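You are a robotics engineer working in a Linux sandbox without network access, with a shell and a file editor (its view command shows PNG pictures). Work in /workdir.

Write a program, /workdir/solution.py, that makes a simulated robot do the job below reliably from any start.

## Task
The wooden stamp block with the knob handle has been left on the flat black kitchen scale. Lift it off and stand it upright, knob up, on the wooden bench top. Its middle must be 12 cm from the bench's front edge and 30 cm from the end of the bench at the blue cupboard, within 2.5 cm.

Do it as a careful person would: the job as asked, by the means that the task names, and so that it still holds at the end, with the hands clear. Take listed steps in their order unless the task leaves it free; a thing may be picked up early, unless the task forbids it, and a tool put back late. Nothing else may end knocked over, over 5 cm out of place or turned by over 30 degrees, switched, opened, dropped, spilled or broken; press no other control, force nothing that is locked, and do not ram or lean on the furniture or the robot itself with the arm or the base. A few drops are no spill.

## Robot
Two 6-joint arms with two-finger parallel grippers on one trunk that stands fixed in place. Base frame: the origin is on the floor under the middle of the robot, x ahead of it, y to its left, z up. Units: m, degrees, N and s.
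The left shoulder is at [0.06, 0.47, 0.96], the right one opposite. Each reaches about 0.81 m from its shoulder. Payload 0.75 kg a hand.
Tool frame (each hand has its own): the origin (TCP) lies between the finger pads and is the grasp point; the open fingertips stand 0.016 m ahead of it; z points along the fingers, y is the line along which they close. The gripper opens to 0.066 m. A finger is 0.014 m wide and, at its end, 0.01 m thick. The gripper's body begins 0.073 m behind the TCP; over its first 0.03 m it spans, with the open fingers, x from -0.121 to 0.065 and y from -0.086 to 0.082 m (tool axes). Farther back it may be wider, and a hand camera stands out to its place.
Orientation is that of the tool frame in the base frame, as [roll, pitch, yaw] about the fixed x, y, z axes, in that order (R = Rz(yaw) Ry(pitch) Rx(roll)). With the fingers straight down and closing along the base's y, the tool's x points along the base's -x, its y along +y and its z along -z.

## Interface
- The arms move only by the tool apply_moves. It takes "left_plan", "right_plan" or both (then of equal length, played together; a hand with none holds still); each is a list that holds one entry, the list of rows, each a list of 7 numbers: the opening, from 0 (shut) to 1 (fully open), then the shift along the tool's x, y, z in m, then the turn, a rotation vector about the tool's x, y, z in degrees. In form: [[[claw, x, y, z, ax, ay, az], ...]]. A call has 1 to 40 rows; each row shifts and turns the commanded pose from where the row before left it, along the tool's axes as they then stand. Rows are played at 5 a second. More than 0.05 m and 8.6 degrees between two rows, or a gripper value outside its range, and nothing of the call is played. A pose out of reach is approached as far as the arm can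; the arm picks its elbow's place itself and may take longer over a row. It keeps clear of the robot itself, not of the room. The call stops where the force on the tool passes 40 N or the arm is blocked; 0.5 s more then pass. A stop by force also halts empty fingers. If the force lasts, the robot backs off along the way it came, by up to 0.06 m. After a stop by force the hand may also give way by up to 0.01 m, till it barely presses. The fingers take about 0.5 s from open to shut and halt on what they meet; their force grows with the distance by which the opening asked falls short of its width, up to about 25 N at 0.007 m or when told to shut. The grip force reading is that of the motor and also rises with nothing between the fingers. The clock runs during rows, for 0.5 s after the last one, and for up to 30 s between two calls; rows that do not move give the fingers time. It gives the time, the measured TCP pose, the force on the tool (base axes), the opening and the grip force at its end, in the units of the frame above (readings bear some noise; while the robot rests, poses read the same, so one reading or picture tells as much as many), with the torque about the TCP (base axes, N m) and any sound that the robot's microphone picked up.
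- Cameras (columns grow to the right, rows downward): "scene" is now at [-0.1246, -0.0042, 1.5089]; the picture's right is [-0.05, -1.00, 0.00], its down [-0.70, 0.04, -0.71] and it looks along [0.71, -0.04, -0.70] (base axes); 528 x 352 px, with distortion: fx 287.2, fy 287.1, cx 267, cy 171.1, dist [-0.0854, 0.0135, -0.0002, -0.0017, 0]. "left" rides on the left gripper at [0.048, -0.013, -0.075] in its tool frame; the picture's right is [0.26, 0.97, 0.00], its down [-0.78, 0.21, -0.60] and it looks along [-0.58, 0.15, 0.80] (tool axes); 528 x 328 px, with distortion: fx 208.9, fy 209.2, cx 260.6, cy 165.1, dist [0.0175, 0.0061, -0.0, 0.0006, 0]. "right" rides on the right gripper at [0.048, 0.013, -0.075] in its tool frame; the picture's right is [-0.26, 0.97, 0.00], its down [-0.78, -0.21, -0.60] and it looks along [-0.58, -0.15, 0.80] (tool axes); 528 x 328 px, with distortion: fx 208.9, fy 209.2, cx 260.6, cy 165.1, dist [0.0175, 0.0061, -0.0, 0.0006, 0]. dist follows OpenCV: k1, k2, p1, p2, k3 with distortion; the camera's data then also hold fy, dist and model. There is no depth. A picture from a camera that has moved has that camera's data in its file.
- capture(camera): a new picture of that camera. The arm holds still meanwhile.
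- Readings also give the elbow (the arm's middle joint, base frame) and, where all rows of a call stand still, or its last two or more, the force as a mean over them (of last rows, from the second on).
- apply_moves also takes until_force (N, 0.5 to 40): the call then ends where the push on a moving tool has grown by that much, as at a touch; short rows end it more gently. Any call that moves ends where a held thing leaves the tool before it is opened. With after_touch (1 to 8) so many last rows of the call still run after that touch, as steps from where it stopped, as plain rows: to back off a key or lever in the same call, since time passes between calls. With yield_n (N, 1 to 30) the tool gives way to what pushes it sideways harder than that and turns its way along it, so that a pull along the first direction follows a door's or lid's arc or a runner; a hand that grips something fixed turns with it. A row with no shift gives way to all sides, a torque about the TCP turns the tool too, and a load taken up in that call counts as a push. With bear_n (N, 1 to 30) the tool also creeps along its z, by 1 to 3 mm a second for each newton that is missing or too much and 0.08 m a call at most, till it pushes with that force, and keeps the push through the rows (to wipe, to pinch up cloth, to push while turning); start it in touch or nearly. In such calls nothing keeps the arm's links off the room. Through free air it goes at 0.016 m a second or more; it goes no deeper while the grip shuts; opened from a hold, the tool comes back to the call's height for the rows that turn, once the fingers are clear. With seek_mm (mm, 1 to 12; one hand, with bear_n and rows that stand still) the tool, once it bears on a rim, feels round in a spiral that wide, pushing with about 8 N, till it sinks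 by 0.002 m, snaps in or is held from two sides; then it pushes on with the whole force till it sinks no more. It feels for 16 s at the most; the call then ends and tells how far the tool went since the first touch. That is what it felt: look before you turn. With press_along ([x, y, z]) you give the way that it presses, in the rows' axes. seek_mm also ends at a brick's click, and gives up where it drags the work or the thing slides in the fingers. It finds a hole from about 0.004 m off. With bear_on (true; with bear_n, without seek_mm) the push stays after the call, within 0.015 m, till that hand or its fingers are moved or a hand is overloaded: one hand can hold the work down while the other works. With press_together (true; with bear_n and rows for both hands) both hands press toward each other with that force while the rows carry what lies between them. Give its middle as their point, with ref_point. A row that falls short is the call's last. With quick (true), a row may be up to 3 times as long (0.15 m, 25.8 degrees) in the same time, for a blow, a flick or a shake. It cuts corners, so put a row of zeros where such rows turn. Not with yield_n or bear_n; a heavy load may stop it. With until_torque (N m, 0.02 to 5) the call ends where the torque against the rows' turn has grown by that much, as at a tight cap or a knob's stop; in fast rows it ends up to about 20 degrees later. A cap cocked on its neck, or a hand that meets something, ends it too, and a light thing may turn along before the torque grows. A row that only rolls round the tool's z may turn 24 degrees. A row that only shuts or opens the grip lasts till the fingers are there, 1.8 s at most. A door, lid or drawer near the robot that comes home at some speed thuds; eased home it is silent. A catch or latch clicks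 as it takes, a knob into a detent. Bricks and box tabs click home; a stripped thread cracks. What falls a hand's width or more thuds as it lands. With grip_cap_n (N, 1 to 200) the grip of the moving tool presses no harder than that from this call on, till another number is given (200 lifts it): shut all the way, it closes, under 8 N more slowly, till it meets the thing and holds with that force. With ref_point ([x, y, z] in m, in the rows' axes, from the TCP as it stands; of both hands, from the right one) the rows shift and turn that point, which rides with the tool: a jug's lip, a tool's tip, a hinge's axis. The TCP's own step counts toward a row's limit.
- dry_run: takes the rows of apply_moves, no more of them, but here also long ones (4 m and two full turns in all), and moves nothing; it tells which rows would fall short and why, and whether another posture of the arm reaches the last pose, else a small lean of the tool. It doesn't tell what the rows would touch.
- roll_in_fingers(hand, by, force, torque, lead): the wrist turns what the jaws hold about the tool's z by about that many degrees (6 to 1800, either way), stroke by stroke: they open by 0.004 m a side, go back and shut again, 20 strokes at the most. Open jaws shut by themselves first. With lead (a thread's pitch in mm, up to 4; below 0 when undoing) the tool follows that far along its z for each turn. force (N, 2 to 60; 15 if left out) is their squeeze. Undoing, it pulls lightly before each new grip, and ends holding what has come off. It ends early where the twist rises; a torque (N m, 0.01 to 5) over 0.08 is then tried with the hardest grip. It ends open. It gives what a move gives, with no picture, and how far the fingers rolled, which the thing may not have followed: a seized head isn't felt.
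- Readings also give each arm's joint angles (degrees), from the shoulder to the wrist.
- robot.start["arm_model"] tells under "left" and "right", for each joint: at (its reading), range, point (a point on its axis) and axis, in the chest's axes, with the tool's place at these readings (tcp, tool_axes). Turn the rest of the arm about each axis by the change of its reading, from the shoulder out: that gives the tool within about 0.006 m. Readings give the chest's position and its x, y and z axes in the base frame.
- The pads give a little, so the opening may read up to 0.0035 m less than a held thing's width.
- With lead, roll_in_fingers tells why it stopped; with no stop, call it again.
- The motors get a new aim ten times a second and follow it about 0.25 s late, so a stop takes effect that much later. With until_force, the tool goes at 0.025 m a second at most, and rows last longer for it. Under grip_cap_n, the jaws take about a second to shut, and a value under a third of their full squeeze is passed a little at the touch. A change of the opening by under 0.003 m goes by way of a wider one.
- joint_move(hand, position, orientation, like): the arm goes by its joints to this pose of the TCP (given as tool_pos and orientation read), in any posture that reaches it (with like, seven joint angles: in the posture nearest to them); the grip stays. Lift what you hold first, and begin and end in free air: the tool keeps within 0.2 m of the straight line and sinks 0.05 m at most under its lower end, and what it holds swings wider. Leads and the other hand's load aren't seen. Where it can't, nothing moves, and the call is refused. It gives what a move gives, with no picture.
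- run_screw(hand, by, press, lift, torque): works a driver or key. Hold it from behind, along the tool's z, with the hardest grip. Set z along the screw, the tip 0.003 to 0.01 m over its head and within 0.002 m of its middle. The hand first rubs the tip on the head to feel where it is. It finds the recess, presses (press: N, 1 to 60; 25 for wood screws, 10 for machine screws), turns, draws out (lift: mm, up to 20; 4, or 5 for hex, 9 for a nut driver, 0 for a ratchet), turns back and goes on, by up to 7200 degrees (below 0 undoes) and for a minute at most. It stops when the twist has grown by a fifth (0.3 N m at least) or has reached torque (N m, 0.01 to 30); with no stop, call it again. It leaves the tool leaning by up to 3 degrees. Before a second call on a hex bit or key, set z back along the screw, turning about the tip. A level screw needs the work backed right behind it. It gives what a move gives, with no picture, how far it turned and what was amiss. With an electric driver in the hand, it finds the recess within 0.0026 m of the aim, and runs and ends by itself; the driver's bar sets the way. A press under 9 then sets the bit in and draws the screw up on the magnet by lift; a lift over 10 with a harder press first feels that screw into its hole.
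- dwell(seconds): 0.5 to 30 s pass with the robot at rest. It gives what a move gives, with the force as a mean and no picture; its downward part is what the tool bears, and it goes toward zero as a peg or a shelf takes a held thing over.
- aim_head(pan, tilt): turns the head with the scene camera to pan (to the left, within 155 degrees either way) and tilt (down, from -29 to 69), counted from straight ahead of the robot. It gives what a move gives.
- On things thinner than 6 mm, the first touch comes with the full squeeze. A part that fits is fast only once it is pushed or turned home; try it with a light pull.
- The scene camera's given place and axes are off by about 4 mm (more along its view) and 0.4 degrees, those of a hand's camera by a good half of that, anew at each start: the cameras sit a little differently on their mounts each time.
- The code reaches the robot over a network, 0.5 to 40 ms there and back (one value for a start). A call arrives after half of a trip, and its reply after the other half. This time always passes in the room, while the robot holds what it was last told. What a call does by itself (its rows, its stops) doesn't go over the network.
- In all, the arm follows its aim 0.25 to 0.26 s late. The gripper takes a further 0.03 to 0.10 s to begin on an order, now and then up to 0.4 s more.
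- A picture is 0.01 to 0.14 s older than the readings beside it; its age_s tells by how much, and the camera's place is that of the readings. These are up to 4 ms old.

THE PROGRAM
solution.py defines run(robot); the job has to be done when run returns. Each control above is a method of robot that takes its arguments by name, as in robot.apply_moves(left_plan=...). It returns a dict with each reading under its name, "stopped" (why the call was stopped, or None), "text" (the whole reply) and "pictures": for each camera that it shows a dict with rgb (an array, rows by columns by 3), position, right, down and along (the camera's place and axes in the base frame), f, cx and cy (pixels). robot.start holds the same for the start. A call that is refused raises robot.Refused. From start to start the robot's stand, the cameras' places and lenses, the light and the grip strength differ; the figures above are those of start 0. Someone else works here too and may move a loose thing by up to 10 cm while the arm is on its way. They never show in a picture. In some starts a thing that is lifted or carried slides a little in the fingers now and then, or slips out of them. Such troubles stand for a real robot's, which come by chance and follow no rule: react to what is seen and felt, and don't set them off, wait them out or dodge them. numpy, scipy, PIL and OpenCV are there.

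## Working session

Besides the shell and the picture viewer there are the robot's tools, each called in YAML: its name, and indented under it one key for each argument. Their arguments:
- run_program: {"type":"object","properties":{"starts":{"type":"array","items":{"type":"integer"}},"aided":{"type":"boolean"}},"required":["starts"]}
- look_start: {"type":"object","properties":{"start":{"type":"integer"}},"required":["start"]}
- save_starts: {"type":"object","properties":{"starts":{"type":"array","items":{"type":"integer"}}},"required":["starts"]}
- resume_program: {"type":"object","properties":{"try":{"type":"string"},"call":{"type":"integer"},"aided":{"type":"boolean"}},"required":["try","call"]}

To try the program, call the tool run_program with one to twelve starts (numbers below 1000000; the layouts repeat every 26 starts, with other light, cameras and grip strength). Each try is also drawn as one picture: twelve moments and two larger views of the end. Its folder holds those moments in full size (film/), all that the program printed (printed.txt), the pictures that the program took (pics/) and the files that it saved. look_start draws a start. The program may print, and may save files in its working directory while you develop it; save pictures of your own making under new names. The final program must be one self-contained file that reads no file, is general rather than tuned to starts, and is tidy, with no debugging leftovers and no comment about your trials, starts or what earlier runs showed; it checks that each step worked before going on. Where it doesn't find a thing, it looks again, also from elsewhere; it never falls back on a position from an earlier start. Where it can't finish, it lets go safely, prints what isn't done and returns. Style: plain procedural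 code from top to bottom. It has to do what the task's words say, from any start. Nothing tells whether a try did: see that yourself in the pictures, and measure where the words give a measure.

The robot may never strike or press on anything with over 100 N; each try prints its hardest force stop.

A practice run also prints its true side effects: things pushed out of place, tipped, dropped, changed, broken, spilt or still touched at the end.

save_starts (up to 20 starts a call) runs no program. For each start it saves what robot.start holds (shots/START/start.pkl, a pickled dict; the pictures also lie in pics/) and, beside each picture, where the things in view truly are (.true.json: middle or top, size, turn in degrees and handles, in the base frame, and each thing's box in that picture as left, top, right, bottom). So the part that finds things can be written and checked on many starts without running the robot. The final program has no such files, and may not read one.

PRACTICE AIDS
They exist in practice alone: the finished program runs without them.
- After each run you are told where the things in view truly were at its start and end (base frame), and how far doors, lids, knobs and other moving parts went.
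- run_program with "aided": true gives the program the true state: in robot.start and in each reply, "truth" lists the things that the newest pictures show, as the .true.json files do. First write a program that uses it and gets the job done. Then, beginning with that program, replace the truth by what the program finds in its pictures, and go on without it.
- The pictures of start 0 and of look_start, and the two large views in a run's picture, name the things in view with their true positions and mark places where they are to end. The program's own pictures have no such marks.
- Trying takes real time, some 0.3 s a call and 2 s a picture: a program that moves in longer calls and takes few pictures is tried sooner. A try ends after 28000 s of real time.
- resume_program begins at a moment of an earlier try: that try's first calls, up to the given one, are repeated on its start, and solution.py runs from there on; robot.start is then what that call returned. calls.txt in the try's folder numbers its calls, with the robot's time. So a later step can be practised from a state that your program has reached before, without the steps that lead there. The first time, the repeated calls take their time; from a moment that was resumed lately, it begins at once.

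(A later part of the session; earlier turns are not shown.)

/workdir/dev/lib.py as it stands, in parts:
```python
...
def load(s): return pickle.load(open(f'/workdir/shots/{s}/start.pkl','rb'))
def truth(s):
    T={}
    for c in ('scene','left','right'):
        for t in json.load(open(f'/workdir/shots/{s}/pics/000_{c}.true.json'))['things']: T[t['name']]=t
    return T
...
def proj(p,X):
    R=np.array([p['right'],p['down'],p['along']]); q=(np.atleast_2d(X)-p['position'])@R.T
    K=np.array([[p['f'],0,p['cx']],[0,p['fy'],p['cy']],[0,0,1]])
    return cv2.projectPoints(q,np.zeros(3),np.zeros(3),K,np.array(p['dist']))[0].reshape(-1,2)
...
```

View /workdir/dev/v.png

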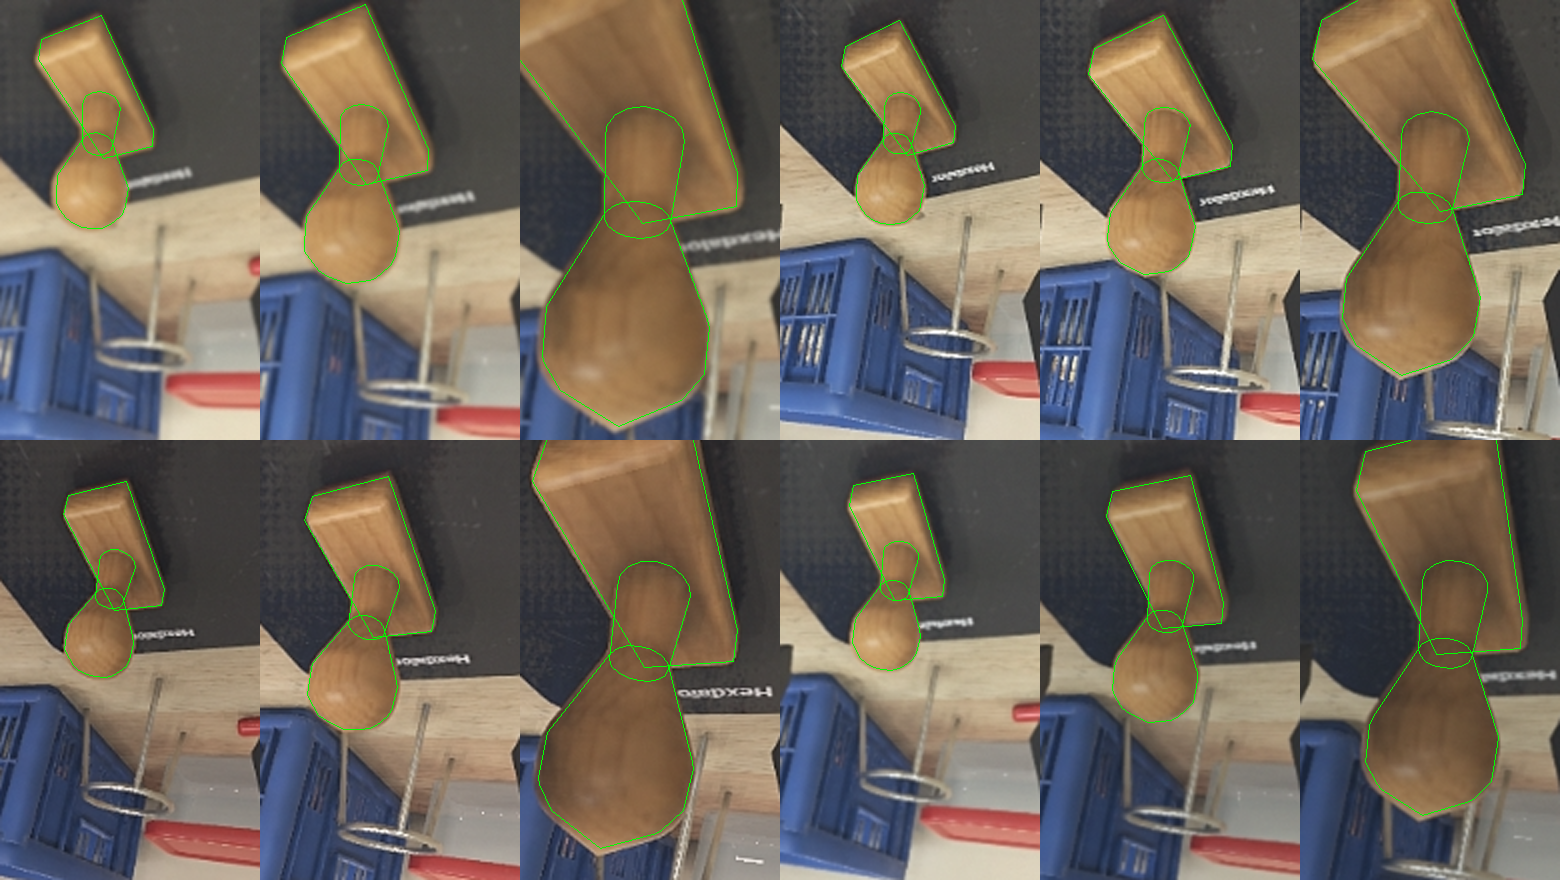

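```bash
cd /workdir; cat > dev/main.py <<'E'
"""Take the wooden stamp off the kitchen scale and stand it at a measured spot on the bench."""
import cv2
import numpy as np
from scipy.optimize import least_squares
from scipy.spatial.transform import Rotation

# The job (m).
FROM_FRONT = 0.12
FROM_END = 0.30
AIMED_WITHIN = 0.012
ALLOWED_WITHIN = 0.025
ATTEMPTS = 6

# Sizes of the furniture and the things (m).
BENCH_HEIGHT = 0.90
SLAB_THICKNESS = 0.04
SCALE_HEIGHT = 0.018
KNOB_HEIGHT = 0.061
KNOB_WIDTH = 0.030
BLOCK = (0.0595, 0.0274, 0.0064, 0.0171)  # length, width, lower and upper face of the wood
NECK = ((0.0171, 0.0086), (0.0372, 0.0066))  # (height, radius)
KNOB = ((0.0372, 0.0066), (0.0589, 0.0151), (0.0678, 0.0144), (0.0725, 0.0109), (0.078, 0.0))

# The robot (m, degrees).
WRIST_TO_TCP = 0.20
WRIST_REACH = 0.572
CLEARANCE = 0.016
REST = {"left": (0.27, 0.44, 1.12), "right": (0.22, -0.40, 1.12)}
HEAD_VIEWS = ((0, 48), (-15, 44), (15, 44), (0, 58), (-30, 50), (30, 50))
UP = np.array([0.0, 0.0, 1.0])


# ---------------------------------------------------------------- geometry

def turn(vector):
    return Rotation.from_rotvec(vector).as_matrix()


def heading_of(vector):
    return np.degrees(np.arctan2(vector[1], vector[0]))


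def angle_between(a, b):
    return np.degrees(np.arctan2(np.linalg.norm(np.cross(a, b)), a @ b))


def leaning(heading, lean):
    """Tool axes with the fingers pointing down, swung by `lean` toward `heading`."""
    return Rotation.from_euler("yz", [180 - lean, heading], degrees=True).as_matrix()


def camera_axes(pic):
    return np.array([pic["right"], pic["down"], pic["along"]], float)


def lens(pic):
    matrix = np.array([[pic["f"], 0, pic["cx"]], [0, pic["fy"], pic["cy"]], [0, 0, 1]], float)
    return matrix, np.array(pic["dist"], float)


def to_pixels(pic, points):
    """Pixels of base-frame points; points outside the lens's field land far off the picture."""
    local = (np.reshape(points, (-1, 3)) - pic["position"]) @ camera_axes(pic).T
    pixels = cv2.projectPoints(local, np.zeros(3), np.zeros(3), *lens(pic))[0][:, 0]
    pixels[np.hypot(local[:, 0], local[:, 1]) > 1.7 * local[:, 2]] = -1e4
    return pixels


def undistorted(pic, pixels):
    return cv2.undistortPoints(np.reshape(pixels, (-1, 1, 2)).astype(float), *lens(pic))[:, 0]


def on_level(pic, pixels, height):
    """Where the rays through these pixels meet the level plane at that height."""
    flat = undistorted(pic, pixels)
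    rays = np.c_[flat, np.ones(len(flat))] @ camera_axes(pic)
    return pic["position"] + rays * (height - pic["position"][2]) / np.minimum(rays[:, 2:], -1e-3)


def sample(pic, image, points):
    """Values of an image at those of the base-frame points that lie in the picture."""
    u, v = to_pixels(pic, points).round().astype(int).T
    inside = (u >= 0) & (u < image.shape[1]) & (v >= 0) & (v < image.shape[0])
    return image[v[inside], u[inside]]


def disc(centre, radii):
    angles = np.linspace(0, 2 * np.pi, 24, endpoint=False)
    circle = np.c_[np.cos(angles), np.sin(angles), np.zeros(24)]
    return np.vstack([centre + radius * circle for radius in radii])


# ---------------------------------------------------------------- the bench

def fit_line(points, across):
    """The straight edge among 2D points that faces about along `across`: normal, offset, its points."""
    best = np.zeros(len(points), bool)
    for angle in np.radians(heading_of(across) + np.arange(-25, 25.1, 0.5)):
        offsets = points @ [np.cos(angle), np.sin(angle)]
        counts, edges = np.histogram(offsets, np.arange(-2, 2, 0.004))
        near = np.abs(offsets - edges[np.argmax(counts[:-1] + counts[1:]) + 1]) < 0.005
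        if near.sum() > best.sum():
            best = near
    if best.sum() < 20:
        return None
    middle = points[best].mean(0)
    normal = np.linalg.svd(points[best] - middle, full_matrices=False)[2][1]
    normal *= np.sign(normal @ across)
    return normal, normal @ middle, points[best]


def find_bench(pic):
    """The bench's front corner at the blue cupboard, and its directions inward and along the front."""
    rgb = cv2.GaussianBlur(pic["rgb"], (0, 0), 0.7)
    red = np.ascontiguousarray(rgb[..., 0])
    level, _ = cv2.threshold(red, 0, 255, cv2.THRESH_OTSU)
    bright = ((red > level) & (red > rgb[..., 2])).astype(np.uint8)
    bright = cv2.morphologyEx(bright, cv2.MORPH_OPEN, np.ones((3, 3), np.uint8))
    count, labels, stats, _ = cv2.connectedComponentsWithStats(bright)
    if count < 2:
        return None
    top = labels == 1 + np.argmax(stats[1:, cv2.CC_STAT_AREA])

    # The sharp line at the front is the lower edge of the slab; at the end it is the upper one.
    columns = np.flatnonzero(top.any(0) & ~top[-1])
    lowest = top.shape[0] - 0.5 - np.argmax(top[::-1, columns], axis=0)
    rows = np.flatnonzero(top.any(1) & ~top[:, -8:].any(1))
    last = top.shape[1] - 0.5 - np.argmax(top[rows, ::-1], axis=1)
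    beyond = rgb[rows, last.astype(int) + 6].astype(float)
    at_blue = beyond[:, 2] > 1.15 * beyond[:, 0]
    if len(columns) < 20 or at_blue.sum() < 20:
        return None
    front = fit_line(on_level(pic, np.c_[columns, lowest], BENCH_HEIGHT - SLAB_THICKNESS)[:, :2], [1, 0])
    if front is None:
        return None
    inward, front_offset, front_points = front
    along = np.array([-inward[1], inward[0]])
    side = on_level(pic, np.c_[last, rows][at_blue], BENCH_HEIGHT)[:, :2]
    depth = side @ inward - front_offset
    end = fit_line(side[(depth > 0.01) & (depth < 0.30)], along)
    if end is None or abs(end[0] @ inward) > 0.08 or np.ptp(front_points @ along) < 0.35:
        return None
    corner = front_offset * inward + np.median(end[2] @ along) * along
    return {"corner": np.r_[corner, BENCH_HEIGHT], "inward": np.r_[inward, 0], "along": np.r_[along, 0]}


def bench_point(bench, from_front, from_end):
    return (bench["corner"] + np.multiply.outer(from_front, bench["inward"])
            + np.multiply.outer(from_end, bench["along"]))


def bench_measures(bench, point):
    offset = point - bench["corner"]
    return np.array([offset @ bench["inward"], offset @ bench["along"]])


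def colour_maps(pic, bench):
    """Per pixel, how stamp-like it is (0 to 1) and whether it is dark, both against the bench's wood."""
    rgb = cv2.GaussianBlur(pic["rgb"].astype(np.float32), (0, 0), 0.7)
    wood = sample(pic, rgb, bench_point(bench, *np.mgrid[0:0.32:0.006, 0.02:0.8:0.006]))
    wood = wood[wood[:, 0] > wood[:, 2]]
    if len(wood) < 30:
        return np.zeros(rgb.shape[:2]), np.ones(rgb.shape[:2], bool)
    wood = wood[wood[:, 1] > 0.8 * np.percentile(wood[:, 1], 85)]
    red, green, blue = np.moveaxis(rgb / np.median(wood, axis=0), 2, 0)
    warmth = (red - blue) / (red + blue + 0.3)
    hue = (green - blue) / np.maximum(red - blue, 1e-3)  # 0 is red, 1 is yellow
    likeness = np.clip(0.5 + (warmth - 0.088) / 0.06, 0, 1) * (hue > 0.18) * (hue < 0.85)
    return likeness, red < 0.55


def dark_share(pic, maps, points):
    """The share of these points, apart from those behind the stamp, that look dark like the scale."""
    likeness, dark = (sample(pic, image, points) for image in maps)
    return dark[likeness < 0.5].sum() / max(1, (likeness < 0.5).sum())


# ---------------------------------------------------------------- the stamp
# A stamp pose is (knob, axes): the middle of the knob, and axes with z from the block to the knob.

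def stamp_parts():
    """Corner points of the block, the neck and the knob, about the middle of the knob."""
    length, width, lower, upper = BLOCK
    block = np.array([[x * length / 2, y * width / 2, z] for x in (-1, 1) for y in (-1, 1) for z in (lower, upper)])
    turned = [np.vstack([disc(height * UP, [radius])[::2] for height, radius in part]) for part in (NECK, KNOB)]
    return [part - KNOB_HEIGHT * UP for part in [block] + turned]


PARTS = stamp_parts()
CORNERS = np.vstack(PARTS)


def foot_of(pose):
    return pose[0] - KNOB_HEIGHT * pose[1][:, 2]


def outline_distance(pic, flat, pose):
    """Distance in pixels of undistorted picture points from the stamp's outline, negative inside."""
    view = camera_axes(pic)
    distance = np.full(len(flat), np.inf)
    for part in PARTS:
        local = (part @ pose[1].T + pose[0] - pic["position"]) @ view.T
        seen = local[:, :2] / np.maximum(local[:, 2:], 0.01)
        hull = seen[cv2.convexHull(seen.astype(np.float32), returnPoints=False)[:, 0]]
        edges = np.roll(hull, -1, axis=0) - hull
        normals = edges[:, ::-1] * [1, -1] / (np.linalg.norm(edges, axis=1, keepdims=True) + 1e-12)
        distance = np.minimum(distance, (flat @ normals.T - (normals * hull).sum(1)).max(1))
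    return distance * pic["f"]


def patches(likeness):
    """The stamp-coloured patches of a picture, each as an array of pixels."""
    count, labels, stats, _ = cv2.connectedComponentsWithStats((likeness > 0.5).astype(np.uint8))
    return [np.argwhere(labels == i)[:, ::-1] for i in range(1, count) if stats[i, cv2.CC_STAT_AREA] >= 40]


def fit_stamp(pic, likeness, patch, pose, freedom):
    """Fit the stamp's outline to a patch, beginning at `pose`; returns the overlap (0 to 1) and the pose.

    `freedom` tells how far the pose is expected to be off, along (m) and about (degrees) the base axes.
    """
    size = np.sqrt(len(patch))
    low = np.maximum(patch.min(0) - int(0.6 * size), 0)
    high = np.minimum(patch.max(0) + int(0.6 * size), np.array(likeness.shape[::-1]) - 1)
    stride = max(1, int(size / 28))
    v, u = np.mgrid[low[1]:high[1] + 1:stride, low[0]:high[0] + 1:stride].reshape(2, -1)
    own = np.zeros(likeness.shape, np.uint8)
    own[patch[:, 1], patch[:, 0]] = 1
    target = (likeness * cv2.dilate(own, np.ones((5, 5), np.uint8))).astype(np.float32)
    flat = undistorted(pic, np.c_[u, v])
    scale = np.r_[freedom[:3], np.radians(freedom[3:])]
    free = np.flatnonzero(scale)

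    def moved(values):
        change = np.zeros(6)
        change[free] = values * scale[free]
        return pose[0] + change[:3], turn(change[3:]) @ pose[1]

    def misfit(values, points, wanted, softness):
        drawn = np.clip(0.5 - outline_distance(pic, points, moved(values)) / softness, 0, 1)
        return np.r_[drawn - wanted, 0.7 * values]

    values = np.zeros(len(free))
    for softness in (0.5 * size, max(0.15 * size, 2.5), 2.0 + stride):
        wanted = cv2.GaussianBlur(target, (0, 0), softness / 3.5)[v, u]
        distance = outline_distance(pic, flat, moved(values))
        used = np.flatnonzero((np.abs(distance) < 1.2 * softness) | ((distance < 0) != (wanted > 0.5)))
        used = used[::1 + len(used) // 900]
        values = least_squares(misfit, values, args=(flat[used], wanted[used], softness),
                               ftol=1e-3, max_nfev=12).x
    drawn, seen = outline_distance(pic, flat, moved(values)) < 0, target[v, u] > 0.5
    return (drawn & seen).sum() / max(1, (drawn | seen).sum()), moved(values)


def resting_axes():
    """The ways in which the stamp can rest, as (axes, height of the knob's middle)."""
    ways = [(turn(np.radians(yaw) * UP), KNOB_HEIGHT) for yaw in range(0, 180, 45)]
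    for fall in ([np.radians(89), 0, 0], [0, np.radians(109), 0]):
        ways += [(turn(np.radians(yaw) * UP) @ turn(fall), KNOB_WIDTH / 2) for yaw in range(0, 360, 45)]
    return ways


def find_stamp(pic, bench):
    """The stamp in the head's picture: its pose, whether it stands, and the height that it rests on."""
    maps = colour_maps(pic, bench)
    best_score, best = 0.7, None
    for patch in patches(maps[0]):
        middle = on_level(pic, patch.mean(0), BENCH_HEIGHT + 0.03)[0]
        area = len(patch) * (np.linalg.norm(middle - pic["position"]) / pic["f"]) ** 2
        from_front, from_end = bench_measures(bench, middle)
        if not (0.001 < area < 0.005 and -0.02 < from_front < 0.36 and 0 < from_end < 0.95):
            continue
        around = disc(on_level(pic, patch.mean(0), BENCH_HEIGHT + 0.04)[0] - 0.022 * UP, [0.03, 0.04])
        support = BENCH_HEIGHT + SCALE_HEIGHT * (dark_share(pic, maps, around) > 0.45)
        for axes, height in resting_axes():
            to_middle = -0.028 * axes[:, 2]
            knob = on_level(pic, patch.mean(0), support + height + to_middle[2])[0] - to_middle
            score, pose = fit_stamp(pic, maps[0], patch, (knob, axes), [0.02, 0.02, 0, 0, 0, 45])
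            stands = axes[2, 2] > 0.9
            if score + 0.03 * stands > best_score:
                best_score = score + 0.03 * stands
                best = {"pose": pose, "stands": stands, "support": support, "score": score}
    return best


def refind_stamp(pic, bench, pose, within):
    """The stamp's pose in a hand's picture, if it is no farther than `within` from where it is expected."""
    likeness, _ = colour_maps(pic, bench)
    grid = np.mgrid[0:likeness.shape[1]:3, 0:likeness.shape[0]:3].reshape(2, -1).T
    flat = undistorted(pic, grid)
    expected = flat[outline_distance(pic, flat, pose) < 0]
    if len(expected) < 10:
        return None
    view = camera_axes(pic)
    depth = (pose[0] - pic["position"]) @ view[2]
    best_score, best = 0.75, None
    for patch in patches(likeness):
        shift = depth * (undistorted(pic, patch).mean(0) - expected.mean(0)) @ view[:2]
        if 0.4 < len(patch) / (9 * len(expected)) < 2.5 and np.linalg.norm(shift) < within + 0.01:
            score, found = fit_stamp(pic, likeness, patch, (pose[0] + shift, pose[1]), [0.02] * 3 + [8, 8, 20])
            if score > best_score and np.linalg.norm(found[0] - pose[0]) < within:
                best_score, best = score, found
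    return best
E
cat > dev/t1.py <<'E'
from lib import *
import time, main as M
for s in range(26):
    p=load(s)['pictures']['scene'];T=truth(s);b=T['packing bench top']['top']
    B=M.find_bench(p)
    if B is None: print(s,'no bench'); continue
    t=time.time();S=M.find_stamp(p,B)
    k=np.array(T['rubber stamp']['handles'][0]);c=np.array([b[0]-.325,b[1]-.75,.9])
    print(s,'corner',((B['corner']-c)*1000)[:2].round(1),M.heading_of(B['inward']).round(2),'stamp',S and (((S['pose'][0]-k)*1000).round(1),S['stands'],S['support'],S['score'].round(2),M.heading_of(S['pose'][1][:,0]).round(), 'rel',(M.bench_measures(B,S['pose'][0])*1000-(k-c)[:2]*1000).round(1)),round(time.time()-t,1))
E
cd dev; OMP_NUM_THREADS=1 python3 t1.py | sed 's/np.float64//g; s/array//g; s/np.True_/T/; s/np.False_/F/'
```

```text
0 corner [ 7.3 -2.6] 0.23 stamp (([ 2.6, -1.4,  0. ]), T, (0.918), (0.83), (7.0), 'rel', ([-2.5,  0.5])) 1.8
1 corner [11.3  3.4] -0.03 stamp (([6.3, 2.4, 0. ]), T, (0.918), (0.88), (4.0), 'rel', ([-5.2, -0.9])) 2.2
2 corner [9.7 1.3] 0.55 stamp (([1.6, 3.8, 0. ]), T, (0.918), (0.86), (8.0), 'rel', ([-2.8,  0.9])) 2.1
3 corner [17.   1.1] -0.28 stamp (([16.4,  0.4,  0. ]), T, (0.918), (0.86), (5.0), 'rel', ([-3.3,  0.1])) 2.2
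4 corner [3.3 5.3] 0.1 stamp (([-2.3,  0.6,  0. ]), T, (0.918), (0.85), (-173.0), 'rel', ([-4.6, -5. ])) 2.1
5 corner [6.9 1.6] 0.05 stamp (([-0.4, -3.4,  0. ]), T, (0.918), (0.84), (3.0), 'rel', ([-6.8, -5.1])) 2.4
6 corner [5.7 4.5] -0.22 stamp (([ 1.3, -1.1,  0. ]), T, (0.918), (0.89), (3.0), 'rel', ([-6.5, -5. ])) 2.1
7 corner [5.9 3.3] 0.08 stamp (([3.3, 6.2, 0. ]), T, (0.918), (0.83), (-174.0), 'rel', ([-1.8,  2.7])) 2.2
8 no bench
9 corner [2.6 0.6] -0.21 stamp (([-1.4, -2.6,  0. ]), T, (0.918), (0.88), (5.0), 'rel', ([-6. , -2.6])) 2.2
10 corner [10.3 -0.7] 0.52 stamp (([-1.6, -3.6,  0. ]), T, (0.918), (0.88), (6.0), 'rel', ([-6.9, -4.3])) 2.2
11 corner [5.7 9. ] -0.09 stamp (([4.1, 8.3, 0. ]), T, (0.918), (0.79), (8.0), 'rel', ([-2.5, -0.5])) 1.9
12 corner [15.4 -1.3] -0.06 stamp (([13.1, -1. ,  0. ]), T, (0.918), (0.84), (-173.0), 'rel', ([-2.8,  0.5])) 2.3
13 corner [16.   0.5] -0.1 stamp (([18.7,  7.8,  0. ]), T, (0.918), (0.83), (9.0), 'rel', ([1.7, 7.6])) 2.0
14 corner [-3.9  6.8] -0.47 stamp (([-5.7, -1.8,  0. ]), T, (0.918), (0.83), (6.0), 'rel', ([-6.3, -7.3])) 2.0
15 corner [ 7.1 -0.4] -0.36 stamp (([9.8, 2.9, 0. ]), T, (0.918), (0.85), (4.0), 'rel', ([-0.7,  4.3])) 2.5
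16 corner [8.5 1.1] 0.25 stamp (([5. , 5.4, 0. ]), T, (0.918), (0.8), (-173.0), 'rel', ([-1.1,  3.5])) 2.0
17 corner [-3.2  5.8] -0.01 stamp (([-11.1,  -2.7,   0. ]), T, (0.918), (0.87), (-177.0), 'rel', ([-8. , -8.4])) 2.3
18 corner [-0.9  9.7] -0.05 stamp (([-5.8,  5.4,  0. ]), T, (0.918), (0.87), (7.0), 'rel', ([-5.4, -4.2])) 2.5
19 corner [1.7 9.5] 0.08 stamp (([-4.6,  3.2,  0. ]), T, (0.918), (0.84), (8.0), 'rel', ([-5.5, -6.6])) 2.2
20 corner [2.2 1.2] 0.44 stamp (([-6.1, -1.5,  0. ]), T, (0.918), (0.8), (-171.0), 'rel', ([-4., -4.])) 2.0
21 corner [4.2 2.4] 0.13 stamp (([0.5, 2.9, 0. ]), T, (0.918), (0.79), (9.0), 'rel', ([-2.4,  0.1])) 2.2
22 corner [1.6 4.6] -0.14 stamp (([-2.1,  5.4,  0. ]), T, (0.918), (0.87), (5.0), 'rel', ([-5. ,  1.1])) 2.3
23 corner [4.1 5.7] -0.31 stamp (([3.9, 1.7, 0. ]), T, (0.918), (0.82), (10.0), 'rel', ([-3.2, -3.1])) 2.4
24 corner [2.6 5.5] 0.16 stamp (([-2.2,  4.8,  0. ]), T, (0.918), (0.84), (7.0), 'rel', ([-3.3, -1.1])) 2.5
25 corner [ 5.4 -4.7] -0.28 stamp (([ 4.6, -3.4,  0. ]), T, (0.918), (0.86), (-175.0), 'rel', ([-3.4,  2.2])) 2.3
```

```bash
cd /workdir/dev; cat > t2.py <<'E'
from lib import *
import time, main as M
p=load(8)['pictures']['scene']
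rgb = cv2.GaussianBlur(p["rgb"], (0, 0), 0.7); red=np.ascontiguousarray(rgb[...,0]); level,_=cv2.threshold(red,0,255,cv2.THRESH_OTSU)
br=cv2.morphologyEx(((red>level)&(red>rgb[...,2])).astype(np.uint8),cv2.MORPH_OPEN,np.ones((3,3),np.uint8))
n,l,st,c=cv2.connectedComponentsWithStats(br); print(level,st[np.argsort(-st[:,4])[:4]])
for s in range(1,13):
    D={l['tag']:l for l in pickle.load(open(f'../runs/005_start{s}/log.pkl','rb'))}
    b=truth(s)['packing bench top']['top'];c=np.array([b[0]-.321,b[1]-.75,.9])
    B=M.find_bench(D['survey']['pic']);S=M.find_stamp(D['survey']['pic'],B);pose=S['pose'];o=[]
    for t in ('far','near','at','lifted','over','back'):
        d=D[t];tcp=np.array(d['read']['left_tool_pos']);R=Ro.from_euler('xyz',d['read']['left_orientation'],degrees=True).as_matrix()
        if t in('lifted','over'): pose=(tcp+R@rel[0],R@rel[1])
        if t=='back': pose=(pose[0]*[1,1,0]+[0,0,.961],pose[1])
        t0=time.time();f=M.refind_stamp(d['pic'],B,pose,0.05);dt=time.time()-t0
        if f is None: o.append(t+' NONE'); continue
        pose=f; rel=(R.T@(f[0]-tcp),R.T@f[1])
        v=(f[0]-d['stamp']['handles'][0]) if t in('far','near','back') else rel[0]
        o.append(f"{t} {np.round(v*1000).astype(int)} {np.degrees(f[1][:2,2]).round().astype(int)}")
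    B2=M.find_bench(D['end']['pic']);E=M.find_stamp(D['end']['pic'],B2)
    print(s,' | '.join(o),'| end',E['stands'],E['support'],round(E['score'],2),((M.bench_measures(B2,E['pose'][0])-(np.array(D['end']['stamp']['centre'])-c)[:2])*1000).round(1),round(dt,2))
E
OMP_NUM_THREADS=1 python3 t2.py
```

```text
106.0 [[     0      0    528    352 110661]
 [     0      0    413    162  43317]
 [     0    131    408    130  25388]
 [    44    262    157     46   4757]]
1 far [ 0  3 -4] [2 1] | near [ 0  2 -3] [2 1] | at [2 1 2] [2 1] | lifted [3 0 5] [ 4 -1] | over [2 0 4] [ 2 -2] | back [ 0  6 -2] [1 0] | end True 0.9 0.93 [ 0.2 -0.1] 0.18
2 far [-9 -5 16] [-2  6] | near [-10  -1  13] [-2  6] | at [  2  -4 -13] [-1  6] | lifted [-2  0 -8] [7 3] | over [-1  0 -9] [5 2] | back [-12   0  15] [0 6] | end True 0.9 0.95 [-0.7  0.2] 0.2
3 far [ 5 -1 -3] [0 1] | near [ 3 -2 -3] [0 2] | at [-1 -2  4] [0 2] | lifted [-3  3  7] [4 0] | over [-3  2  6] [ 3 -1] | back [ 0 -2 -3] [0 2] | end True 0.9 0.92 [-1.6 -2.9] 0.19
4 far [ 1 -3  1] [-2  1] | near [ 2 -2  0] [-1  1] | at [2 0 4] [-1  1] | lifted [2 0 5] [2 0] | over [2 0 6] [0 1] | back [-1 -2  2] [0 2] | end True 0.9 0.89 [-1.3 -3.5] 0.2
5 far [-6  7 -6] [4 5] | near [-3 10 -7] [4 4] | at [7 9 1] [5 4] | lifted [6 1 2] [7 3] | over [5 0 1] [6 1] | back [ 1 16 -3] [6 2] | end True 0.9 0.88 [-1.2 -1.6] 0.21
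6 far [-9 12 -7] [3 1] | near [-6 12 -6] [3 1] | at [12 10 -3] [3 1] | lifted [12  1  0] [5 0] | over [12  0 -2] [ 3 -1] | back [-1 18 -2] [3 0] | end True 0.9 0.91 [-1.9 -2.6] 0.21
7 far [-2 -2  3] [-1  1] | near [-3  0  3] [-1  1] | at [ 2  0 -3] [0 0] | lifted [ 1  1 -1] [ 3 -1] | over [ 1  1 -2] [ 1 -1] | back [-7  3  6] [-1  1] | end True 0.9 0.92 [-0.7  1.6] 0.21
8 far [-4  1 -1] [2 3] | near [-2  4 -2] [2 3] | at [5 7 0] [2 2] | lifted [5 1 7] [3 2] | over [5 1 3] [3 1] | back [-2  8  1] [2 3] | end True 0.9 0.95 [1.2 3. ] 0.19
9 far [-5  0 -1] [0 2] | near [-5  3 -2] [0 2] | at [ 6  1 -3] [1 2] | lifted [3 0 1] [ 4 -1] | over [ 4 -1 -1] [ 2 -1] | back [-7  8  2] [1 2] | end True 0.9 0.91 [-2.3 -1.4] 0.19
10 far [ 4 -7 13] [-3  1] | near [ 0 -6 10] [-4  1] | at [-2 -4 -6] [-2  1] | lifted [-3  5 -1] [4 0] | over [-7  8  8] [15 -8] | back [-5 -8 12] [-4  3] | end True 0.9 0.94 [-1.  -0.8] 0.21
11 far [ 3 -2 -3] [1 0] | near [ 2  0 -2] [1 1] | at [-2  1  3] [3 0] | lifted [-1  3 14] [7 0] | over NONE | back [-1  2  0] [0 1] | end True 0.9 0.92 [-0.4 -1. ] 0.18
12 far [ 7 -5 -3] [-1  0] | near [ 8 -2 -5] [-1  0] | at [-3  4  6] [0 0] | lifted [-4  7 10] [ 6 -2] | over [-7  8 11] [11 -7] | back [ 2 -1  1] [-2  1] | end True 0.9 0.93 [-1.6  0.4] 0.15
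```

```bash
cd /workdir/dev; cat > t3.py <<'E'
from lib import *
import main as M
ims=[];i2=[]
for s in (2,6,10,11,12,4):
    D={l['tag']:l for l in pickle.load(open(f'../runs/005_start{s}/log.pkl','rb'))}
    B=M.find_bench(D['survey']['pic']);p=D['over']['pic']
    l,d=M.colour_maps(p,B)
    ims.append(p['rgb'][:220,170:400,::-1]); i2.append((np.dstack([d*.6,l,l])*255).astype(np.uint8)[:220,170:400])
cv2.imwrite('v.png',np.vstack([np.hstack(ims),np.hstack(i2)]))
E
python3 t3.py
```

```text
(no output)
```

View /workdir/dev/v.png

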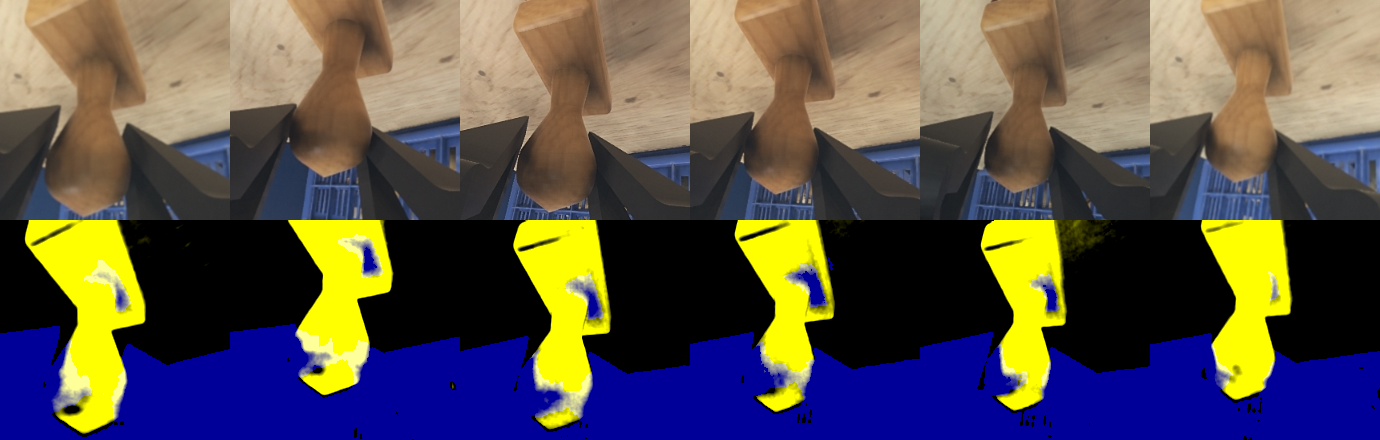

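```bash
cd /workdir/dev; python3 - <<'E'
s=open('main.py').read()
s=s.replace('''    count, labels, stats, _ = cv2.connectedComponentsWithStats(bright)
    if count < 2:
        return None
    top = labels == 1 + np.argmax(stats[1:, cv2.CC_STAT_AREA])

    # The sharp''','''    _, labels, stats, _ = cv2.connectedComponentsWithStats(bright)
    for label in 1 + np.argsort(-stats[1:, cv2.CC_STAT_AREA])[:3]:
        bench = fit_bench(pic, rgb, labels == label)
        if bench is not None:
            return bench
    return None


@@FIT@@    # The sharp''')
a=s.index('def find_bench'); b=s.index('@@FIT@@'); c=s.index('def bench_point')
find=s[a:b]; fit='''def fit_bench(pic, rgb, top):
    """The corner and the directions of the bench, if the bright region `top` has the outline of its top."""
'''+s[b+7:c]
s=s[:a]+fit+find+s[c:]
s=s.replace('''    count, labels, stats, _ = cv2.connectedComponentsWithStats((likeness > 0.5).astype(np.uint8))
''','''    solid = binary_fill_holes(cv2.morphologyEx((likeness > 0.5).astype(np.uint8), cv2.MORPH_CLOSE, np.ones((3, 3))))
    count, labels, stats, _ = cv2.connectedComponentsWithStats(solid.astype(np.uint8))
''')
s=s.replace('from scipy.optimize','from scipy.ndimage import binary_fill_holes\nfrom scipy.optimize')
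s=s.replace('def fit_stamp(pic, likeness, patch, pose, freedom):','def fit_stamp(pic, likeness, patch, pose, freedom, unclear=None):')
s=s.replace('''about (degrees) the base axes.
''','''about (degrees) the base axes.
    Pixels marked in `unclear` count neither for nor against the fit.
''')
s=s.replace('''    own = np.zeros(likeness.shape, np.uint8)
''','''    if unclear is not None:
        v, u = v[~unclear[v, u]], u[~unclear[v, u]]
    own = np.zeros(likeness.shape, np.uint8)
''')
s=s.replace('''    target = (likeness * cv2.dilate(own, np.ones((5, 5), np.uint8))).astype(np.float32)
''','''    kernel = np.ones((5, 5), np.uint8)
    target = np.maximum(likeness * cv2.dilate(own, kernel), cv2.erode(own, kernel)).astype(np.float32)
''')
s+='''

def find_held_stamp(pic, bench, pose):
    """The pose of the stamp between the fingers, which shade the sides of its knob."""
    likeness, dark = colour_maps(pic, bench)
    found = patches(likeness)
    neck = to_pixels(pic, pose[0] - 0.02 * pose[1][:, 2])[0]
    found = [patch for patch in found if len(patch) > 1500 and np.linalg.norm(patch - neck, axis=1).min() < 25]
    if not found:
        return None
    radius = 0.025 * pic["f"] / np.linalg.norm(pose[0] - pic["position"])
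    v, u = np.indices(dark.shape)
    knob = to_pixels(pic, pose[0])[0]
    blue = pic["rgb"][..., 2] > 1.3 * pic["rgb"][..., 0]
    shaded = dark & ~blue & (likeness < 0.5) & (np.hypot(u - knob[0], v - knob[1]) < radius)
    score, pose = fit_stamp(pic, likeness, max(found, key=len), pose, [0.005] * 3 + [10] * 3, shaded)
    return pose if score > 0.75 else None
'''
open('main.py','w').write(s)
t=open('t2.py').read()
t=t[:t.index('p=load(8)')]+t[t.index('for s in range(1,13)'):]
t=t.replace("f=M.refind_stamp(d['pic'],B,pose,0.05)","f=M.find_held_stamp(d['pic'],B,pose) if t in('lifted','over') else M.refind_stamp(d['pic'],B,pose,0.05)")
t=t.replace("o.append(f\"{t}","if t in('at','lifted','over'): o.append(f\"{t}")
open('t2.py','w').write(t)
E
OMP_NUM_THREADS=1 python3 t2.py; OMP_NUM_THREADS=1 python3 t1.py | grep -c "no bench\|None\|False"
```

```text
1 at [2 1 2] [2 1] | lifted [4 0 2] [ 3 -1] | over [4 0 1] [ 1 -1] | end True 0.9 0.93 [ 0.2 -0.1] 0.21
2 at [  2  -4 -13] [-1  6] | lifted [  2  -2 -13] [0 5] | over [  3  -2 -13] [1 5] | end True 0.9 0.95 [-0.7  0.2] 0.16
3 at [-1 -2  4] [0 2] | lifted [-1  2  4] [1 1] | over [-1  2  3] [0 1] | end True 0.9 0.92 [-1.6 -2.9] 0.14
4 at [2 0 4] [-1  1] | lifted [ 3 -1  3] [0 0] | over [ 3 -1  3] [-1  1] | end True 0.9 0.89 [-1.3 -3.5] 0.14
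5 at [7 9 1] [5 4] | lifted [7 0 0] [6 3] | over [ 6  0 -1] [5 2] | end True 0.9 0.91 [-1.2 -1.6] 0.14
6 at [12 10 -3] [3 1] | lifted [13  0 -3] [4 0] | over [13  0 -4] [3 0] | end True 0.9 0.91 [-1.9 -2.6] 0.13
7 at [ 2  0 -3] [0 0] | lifted [ 4  0 -5] [0 0] | over [ 3  0 -6] [-1  1] | end True 0.9 0.92 [-0.7  1.6] 0.14
8 at [5 7 0] [2 2] | lifted [6 0 1] [2 2] | over [ 7  0 -1] [2 2] | end True 0.9 0.95 [1.2 3. ] 0.14
9 at [ 6  1 -3] [1 2] | lifted [ 6 -2 -4] [2 0] | over [ 7 -2 -5] [0 0] | end True 0.9 0.91 [-2.3 -1.4] 0.13
10 at [-2 -4 -6] [-2  1] | lifted [ 0  2 -8] [-3  1] | over [ 0  3 -9] [-3  3] | end True 0.9 0.94 [-1.  -0.8] 0.14
11 at [-2  1  3] [3 0] | lifted [1 0 1] [ 2 -1] | over [ 1  0 -1] [1 0] | end True 0.9 0.92 [-0.4 -1. ] 0.2
12 at [-3  4  6] [0 0] | lifted [-1  5  4] [ 0 -1] | over [-1  5  2] [-1  0] | end True 0.9 0.93 [-1.6  0.4] 0.13
0
```

```bash
cd /workdir/dev; cat >> main.py <<'E'


def picture(robot, camera):
    return robot.capture(camera=camera)["pictures"][camera]


def survey(robot):
    """Look for the bench and the stamp with the head, from one direction after another."""
    for pan, tilt in HEAD_VIEWS:
        robot.aim_head(pan=pan, tilt=tilt)
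        pic = picture(robot, "scene")
        bench = find_bench(pic)
        stamp = find_stamp(pic, bench) if bench else None
        if stamp:
            return pic, bench, stamp
    return None


# ---------------------------------------------------------------- the arms
# An arm is a dict: its commanded pose and opening (pos, rot, claw) and its readings (tcp, axes, width).

def note_readings(arm, reply):
    hand = arm["hand"]
    arm["tcp"] = np.array(reply[hand + "_tool_pos"])
    arm["axes"] = Rotation.from_euler("xyz", reply[hand + "_orientation"], degrees=True).as_matrix()
    arm["width"] = reply[hand + "_gripper_width"]


def ready_arm(robot, hand):
    """Bring an arm to its resting place, out of the head's view of the bench."""
    shoulder = np.add(robot.start["chest position"], robot.start["arm_model"][hand]["point"][1])
    arm = {"hand": hand, "shoulder": shoulder, "pos": np.array(REST[hand]), "rot": leaning(0, 0), "claw": 1.0}
    note_readings(arm, robot.start)
    reply = robot.joint_move(hand=hand, position=list(REST[hand]), orientation=[180, 0, 180],
                             like=list(robot.start[hand + "_joint angles"]))
    note_readings(arm, reply)
    return arm


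def follow(robot, arm, poses, step):
    """Command the hand through (position, axes) poses, `step` m a row; False if it was stopped."""
    rows = []
    for pos, rot in poses:
        swing = Rotation.from_matrix(arm["rot"].T @ rot).as_rotvec()
        count = max(1, int(np.ceil(max(np.linalg.norm(pos - arm["pos"]) / step, np.linalg.norm(swing) / 0.12))))
        for i in range(count):
            shift = (arm["rot"] @ turn(swing * i / count)).T @ (pos - arm["pos"]) / count
            rows.append([arm["claw"]] + shift.tolist() + np.degrees(swing / count).tolist())
        arm["pos"], arm["rot"] = pos, rot
    for first in range(0, len(rows), 40):
        reply = robot.apply_moves(**{arm["hand"] + "_plan": [rows[first:first + 40]]})
        note_readings(arm, reply)
        if reply["stopped"]:
            arm["pos"], arm["rot"] = arm["tcp"], arm["axes"]
            return False
    return True


def move(robot, arm, pos, rot=None, step=0.03):
    return follow(robot, arm, [(pos, arm["rot"] if rot is None else rot)], step)


def move_onto(robot, arm, pos, rot=None, step=0.012):
    """Move so that the reading, which trails the command, comes to `pos`."""
    return move(robot, arm, pos + arm["pos"] - arm["tcp"], rot, step)


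def set_claw(robot, arm, claw):
    arm["claw"] = claw
    return move(robot, arm, arm["pos"])


def holds_knob(arm):
    return 0.6 * KNOB_WIDTH < arm["width"] < 1.3 * KNOB_WIDTH


def withdraw(robot, arm):
    """Open the hand, back it off along its fingers and take it to its resting place."""
    if arm["claw"] < 1:
        set_claw(robot, arm, 1.0)
    rest = np.array(REST[arm["hand"]])
    if arm["pos"][2] < rest[2] - 0.04:
        move(robot, arm, arm["pos"] - 0.07 * arm["rot"][:, 2] + 0.02 * UP, step=0.02)
        over = arm["pos"] + 0.25 * (rest - arm["pos"])
        move(robot, arm, np.r_[over[:2], max(over[2], rest[2] - 0.05)])
    return move(robot, arm, rest, leaning(0, 0))


def within_reach(arm, pos, rot):
    return np.linalg.norm(pos - WRIST_TO_TCP * rot[:, 2] - arm["shoulder"]) < WRIST_REACH


def choose_grasp(arms, stamp, spot):
    """An arm, and its tool's axes for gripping the knob and for standing the stamp on the spot."""
    knob = stamp["pose"][0]
    over_spot = spot + (KNOB_HEIGHT + CLEARANCE) * UP
    for lean in range(35, 70, 5):
        for arm in arms:
            at_knob = leaning(heading_of(knob - arm["shoulder"]), lean)
            at_spot = leaning(heading_of(spot - arm["shoulder"]), lean)
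            if within_reach(arm, knob + CLEARANCE * UP, at_knob) and within_reach(arm, over_spot, at_spot):
                return arm, at_knob, at_spot
    return None


# ---------------------------------------------------------------- the steps of the job

def reach_for_knob(robot, arm, bench, stamp, rot):
    """Bring the open fingers round the knob, looking at each stage; the stamp's pose as the hand sees it."""
    pose = stamp["pose"]
    if not move(robot, arm, pose[0] + rot @ [0.025, 0, -0.11], rot):
        return None
    pose = refind_stamp(picture(robot, arm["hand"]), bench, pose, 0.05)
    if pose is None:
        return None
    for standoff in ([0.01, 0, -0.05], [0, 0, -0.015], [0, 0, 0]):
        if not move_onto(robot, arm, pose[0] + rot @ standoff):
            return None
        pose = refind_stamp(picture(robot, arm["hand"]), bench, pose, 0.02)
        if pose is None:
            return None
    return pose if np.linalg.norm(pose[0] - arm["tcp"]) < 0.009 else None


def in_tool(arm, pose):
    return arm["axes"].T @ (pose[0] - arm["tcp"]), arm["axes"].T @ pose[1]


def look_at_held(robot, arm, bench, held):
    """How the stamp sits in the hand now, in the tool's axes; None if it has left the fingers."""
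    if not holds_knob(arm):
        return None
    expected = arm["tcp"] + arm["axes"] @ held[0], arm["axes"] @ held[1]
    pose = find_held_stamp(picture(robot, arm["hand"]), bench, expected)
    return held if pose is None else in_tool(arm, pose)


def low_path(pic, bench, start, spot):
    """Places for the stamp's foot from `start` to the spot, just clear of the bench and of the scale."""
    maps = colour_maps(pic, bench)
    path = np.linspace(start, spot, 2 + int(np.linalg.norm(spot - start) / 0.02))
    for point in path:
        around = disc(np.r_[point[:2], BENCH_HEIGHT], [0.02, 0.04, 0.06])
        point[2] = BENCH_HEIGHT + CLEARANCE + SCALE_HEIGHT * (dark_share(pic, maps, around) > 0.02)
    return path


def lower_until_it_stands(robot, arm):
    """Lower the hand in short steps until it no longer follows, then ease the push off again."""
    lags = [arm["tcp"][2] - arm["pos"][2]]
    for _ in range(14):
        if not move(robot, arm, arm["pos"] - 0.004 * UP) or not holds_knob(arm):
            return False
        lags.append(arm["tcp"][2] - arm["pos"][2])
        if len(lags) > 3 and lags[-1] > np.median(lags[-6:-2]) + 0.0045:
            return move(robot, arm, arm["pos"] + 0.004 * UP)
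    return False


def transfer(robot, arms, pic, bench, stamp, spot):
    """One attempt to take the stamp to the spot. Returns the arm that was used and what went wrong, if anything."""
    grasp = choose_grasp(arms, stamp, spot)
    if grasp is None:
        return None, "the stamp is out of reach"
    arm, at_knob, at_spot = grasp
    pose = reach_for_knob(robot, arm, bench, stamp, at_knob)
    if pose is None:
        return arm, "the stamp was not where the hand came to take it"
    # The hand and the head place the same knob differently; that difference carries over to the spot.
    offset = pose[0] - stamp["pose"][0]
    held = in_tool(arm, pose)
    plumb = at_spot @ held[1][:, 2]
    if not set_claw(robot, arm, 0.0) or not holds_knob(arm):
        return arm, "the fingers did not get the knob"

    # The joints stick on the way up, so the lift is commanded higher than the carry.
    if not move(robot, arm, arm["pos"] + 2 * CLEARANCE * UP, step=0.01) or not holds_knob(arm):
        return arm, "the stamp did not come up with the hand"
    path = low_path(pic, bench, foot_of(stamp["pose"]), spot)
    swing = Rotation.from_matrix(at_spot @ at_knob.T).as_rotvec()
    poses = []
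    for i, foot in enumerate(path[1:], 1):
        rot = turn(swing * i / (len(path) - 1)) @ at_knob
        poses.append((foot + KNOB_HEIGHT * UP + offset - rot @ held[0], rot))
    if not follow(robot, arm, poses, 0.021):
        return arm, "the carry was stopped"

    held = look_at_held(robot, arm, bench, held)
    if held is None:
        return arm, "the stamp slipped out of the fingers"
    axis = at_spot @ held[1][:, 2]
    if angle_between(axis, plumb) > 6:
        at_spot = Rotation.align_vectors([plumb], [axis])[0].as_matrix() @ at_spot
    above = spot + (KNOB_HEIGHT + 0.008) * UP + offset - at_spot @ held[0]
    lag = (arm["pos"] - arm["tcp"]) * [0.5, 0.5, 0]
    if not move(robot, arm, above + lag, at_spot, step=0.006) or not lower_until_it_stands(robot, arm):
        return arm, "the stamp did not come to rest on the bench"
    return arm, None


def run(robot):
    right = ready_arm(robot, "right")
    left = ready_arm(robot, "left")

    for attempt in range(ATTEMPTS + 1):
        seen = survey(robot)
        if seen is None:
            print("Not done: the bench's corner and the stamp were not both found.")
            return
        pic, bench, stamp = seen
        spot = bench_point(bench, FROM_FRONT, FROM_END)
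        from_front, from_end = bench_measures(bench, stamp["pose"][0])
        miss = np.hypot(from_front - FROM_FRONT, from_end - FROM_END)
        state = (f"the stamp {'stands' if stamp['stands'] else 'lies'} {100 * from_front:.1f} cm "
                 f"from the front edge and {100 * from_end:.1f} cm from the end at the cupboard")
        on_bench = stamp["stands"] and stamp["support"] == BENCH_HEIGHT
        if on_bench and miss < (AIMED_WITHIN if attempt < ATTEMPTS else ALLOWED_WITHIN):
            print(f"Done: {state}.")
            return
        if attempt == ATTEMPTS or not stamp["stands"]:
            break
        arm, trouble = transfer(robot, (left, right), pic, bench, stamp, spot)
        if trouble:
            print(f"Attempt {attempt + 1}: {trouble}.")
        if arm is None:
            break
        withdraw(robot, arm)
    print(f"Not done: {state}.")
E
cat > hook.py <<'E'


# ---- development logging
import pickle as _pk
_run = run
def run(robot):
    log = open('log.txt', 'w'); pics = []; st = {'n': 0, 'last': robot.start}
    np.set_printoptions(precision=4, suppress=True, linewidth=200)
    class Proxy:
        Refused = robot.Refused
        start = robot.start
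        def __getattr__(self, name):
            def call(**kw):
                r = getattr(robot, name)(**kw); st['n'] += 1
                tr = [t for t in r.get('truth', []) if t['name'] == 'rubber stamp']
                tr = f" TRUE {tr[0]['handles'][0]} yaw {tr[0]['yaw']} tilt {tr[0]['tilt']}" if tr else ''
                if name in ('apply_moves', 'joint_move'):
                    h = kw.get('hand') or ('left' if 'left_plan' in kw else 'right')
                    extra = [l for l in r['text'].split('\n') if ':' not in l or 'sound' in l or 'hear' in l]
                    print(st['n'], name[:5], h[0], r['clock'], r[h + '_tool_pos'], r[h + '_orientation'], 'F', r[h + '_contact_force'], 'w', r[h + '_gripper_width'], r['stopped'] or '', extra or '', tr, file=log, flush=True)
                    st['last'] = r
                elif name == 'capture':
                    print(st['n'], 'capture', kw['camera'], tr, file=log, flush=True)
                return r
            return call
    def wrap(name, show):
        f = globals()[name]
        def g(*a, **k):
            r = f(*a, **k); print('   ', name, None if r is None else show(r), file=log, flush=True); return r
        globals()[name] = g
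    sp = lambda p: f"{p[0]} axis {np.degrees(p[1][:2, 2]).round()} yaw {heading_of(p[1][:, 0]):.0f}"
    wrap('find_stamp', lambda s: f"{sp(s['pose'])} stands {s['stands']} on {s['support']:.3f} score {s['score']:.2f}")
    wrap('refind_stamp', sp); wrap('find_held_stamp', sp); wrap('find_bench', lambda b: b['corner'])
    _run(Proxy())
E
cat main.py hook.py > ../solution.py
```

```text
(no output)
```

run_program:
  starts: [13,14]

```text
start 13: the program ran to its end; ended at 32 s after 27 calls; force stops 0; side effects: none; picture: runs/006_start13/film.png
truly, at the start (base frame, m): rubber stamp middle [0.462, 0.2, 0.957], turned 0.0 degrees; packing bench top top [0.619, 0.4, 0.9], turned -90.0 degrees; lot card middle [0.394, 0.58, 0.901], turned -86.0 degrees; kitchen scale tare button middle [0.358, 0.145, 0.919], slid to -0.0 (shut 0.0, open 0.002); microfibre cloth middle [0.485, 0.969, 0.903]; left packing bench drawer middle [0.492, 0.729, 0.778], slid to 0.0 (shut 0.0, open 0.415); kitchen scale middle [0.444, 0.2, 0.909], turned -90.0 degrees; lot card middle [0.384, 0.43, 0.901], turned -90.0 degrees; scrubbing brush middle [0.674, 0.733, 0.942], turned -90.0 degrees; small onion middle [0.657, -0.094, 0.938], turned 0.0 degrees; ink pad middle [0.584, 0.54, 0.908], turned 0.0 degrees; right packing bench drawer middle [0.492, 0.071, 0.778], slid to 0.0 (shut 0.0, open 0.415); onion middle [0.666, -0.024, 0.941], turned 0.0 degrees; onion middle [0.664, -0.191, 0.939], turned 0.0 degrees
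truly, at the end (base frame, m): rubber stamp middle [0.417, -0.059, 0.939], turned -23.0 degrees; packing bench top top [0.619, 0.4, 0.9], turned -90.0 degrees; lot card middle [0.384, 0.43, 0.901], turned -90.0 degrees; lot card middle [0.394, 0.58, 0.901], turned -86.0 degrees; kitchen scale middle [0.444, 0.2, 0.909], turned -90.0 degrees; kitchen scale tare button middle [0.358, 0.145, 0.919], slid to -0.0 (shut 0.0, open 0.002); ink pad middle [0.584, 0.54, 0.908], turned 0.0 degrees
truly, parts that move: kitchen scale tare button slides from 0 (shut) to 2 (open) mm: -0 at the start, -0 to -0 on the way, -0 at the end; left packing bench drawer slides from 0 (shut) to 415 (open) mm: 0 at the start, 0 to 0 on the way, 0 at the end; right packing bench drawer slides from 0 (shut) to 415 (open) mm: 0 at the start, 0 to 0 on the way, 0 at the end
Done: the stamp stands 12.1 cm from the front edge and 29.4 cm from the end at the cupboard.

start 14: the program ran to its end; ended at 57 s after 50 calls; force stops 0; side effects: none; picture: runs/006_start14/film.png
truly, at the start (base frame, m): rubber stamp middle [0.462, 0.2, 0.957], turned 0.0 degrees; packing bench top top [0.619, 0.4, 0.9], turned -90.0 degrees; kitchen scale tare button middle [0.358, 0.145, 0.919], slid to -0.0 (shut 0.0, open 0.002); kitchen scale middle [0.444, 0.2, 0.909], turned -90.0 degrees; lot card middle [0.384, 0.43, 0.901], turned -90.0 degrees; large sizing ring middle [0.66, 0.136, 0.949], turned 0.0 degrees; right packing bench drawer middle [0.492, 0.071, 0.778], slid to 0.0 (shut 0.0, open 0.415); small onion middle [0.657, -0.094, 0.938], turned 0.0 degrees; onion middle [0.666, -0.024, 0.941], turned 0.0 degrees; marker pen middle [0.674, 0.3, 0.909], turned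 -82.0 degrees; onion middle [0.664, -0.191, 0.939], turned 0.0 degrees
truly, at the end (base frame, m): rubber stamp middle [0.418, -0.05, 0.939], turned -19.0 degrees; packing bench top top [0.619, 0.4, 0.9], turned -90.0 degrees; lot card middle [0.384, 0.43, 0.901], turned -90.0 degrees; lot card middle [0.394, 0.58, 0.901], turned -86.0 degrees; kitchen scale middle [0.444, 0.2, 0.909], turned -90.0 degrees; ink pad middle [0.584, 0.54, 0.908], turned 0.0 degrees
truly, parts that move: kitchen scale tare button slides from 0 (shut) to 2 (open) mm: -0 at the start, -0 to -0 on the way, -0 at the end; right packing bench drawer slides from 0 (shut) to 415 (open) mm: 0 at the start, 0 to 0 on the way, 0 at the end
Done: the stamp stands 11.8 cm from the front edge and 29.5 cm from the end at the cupboard.
```

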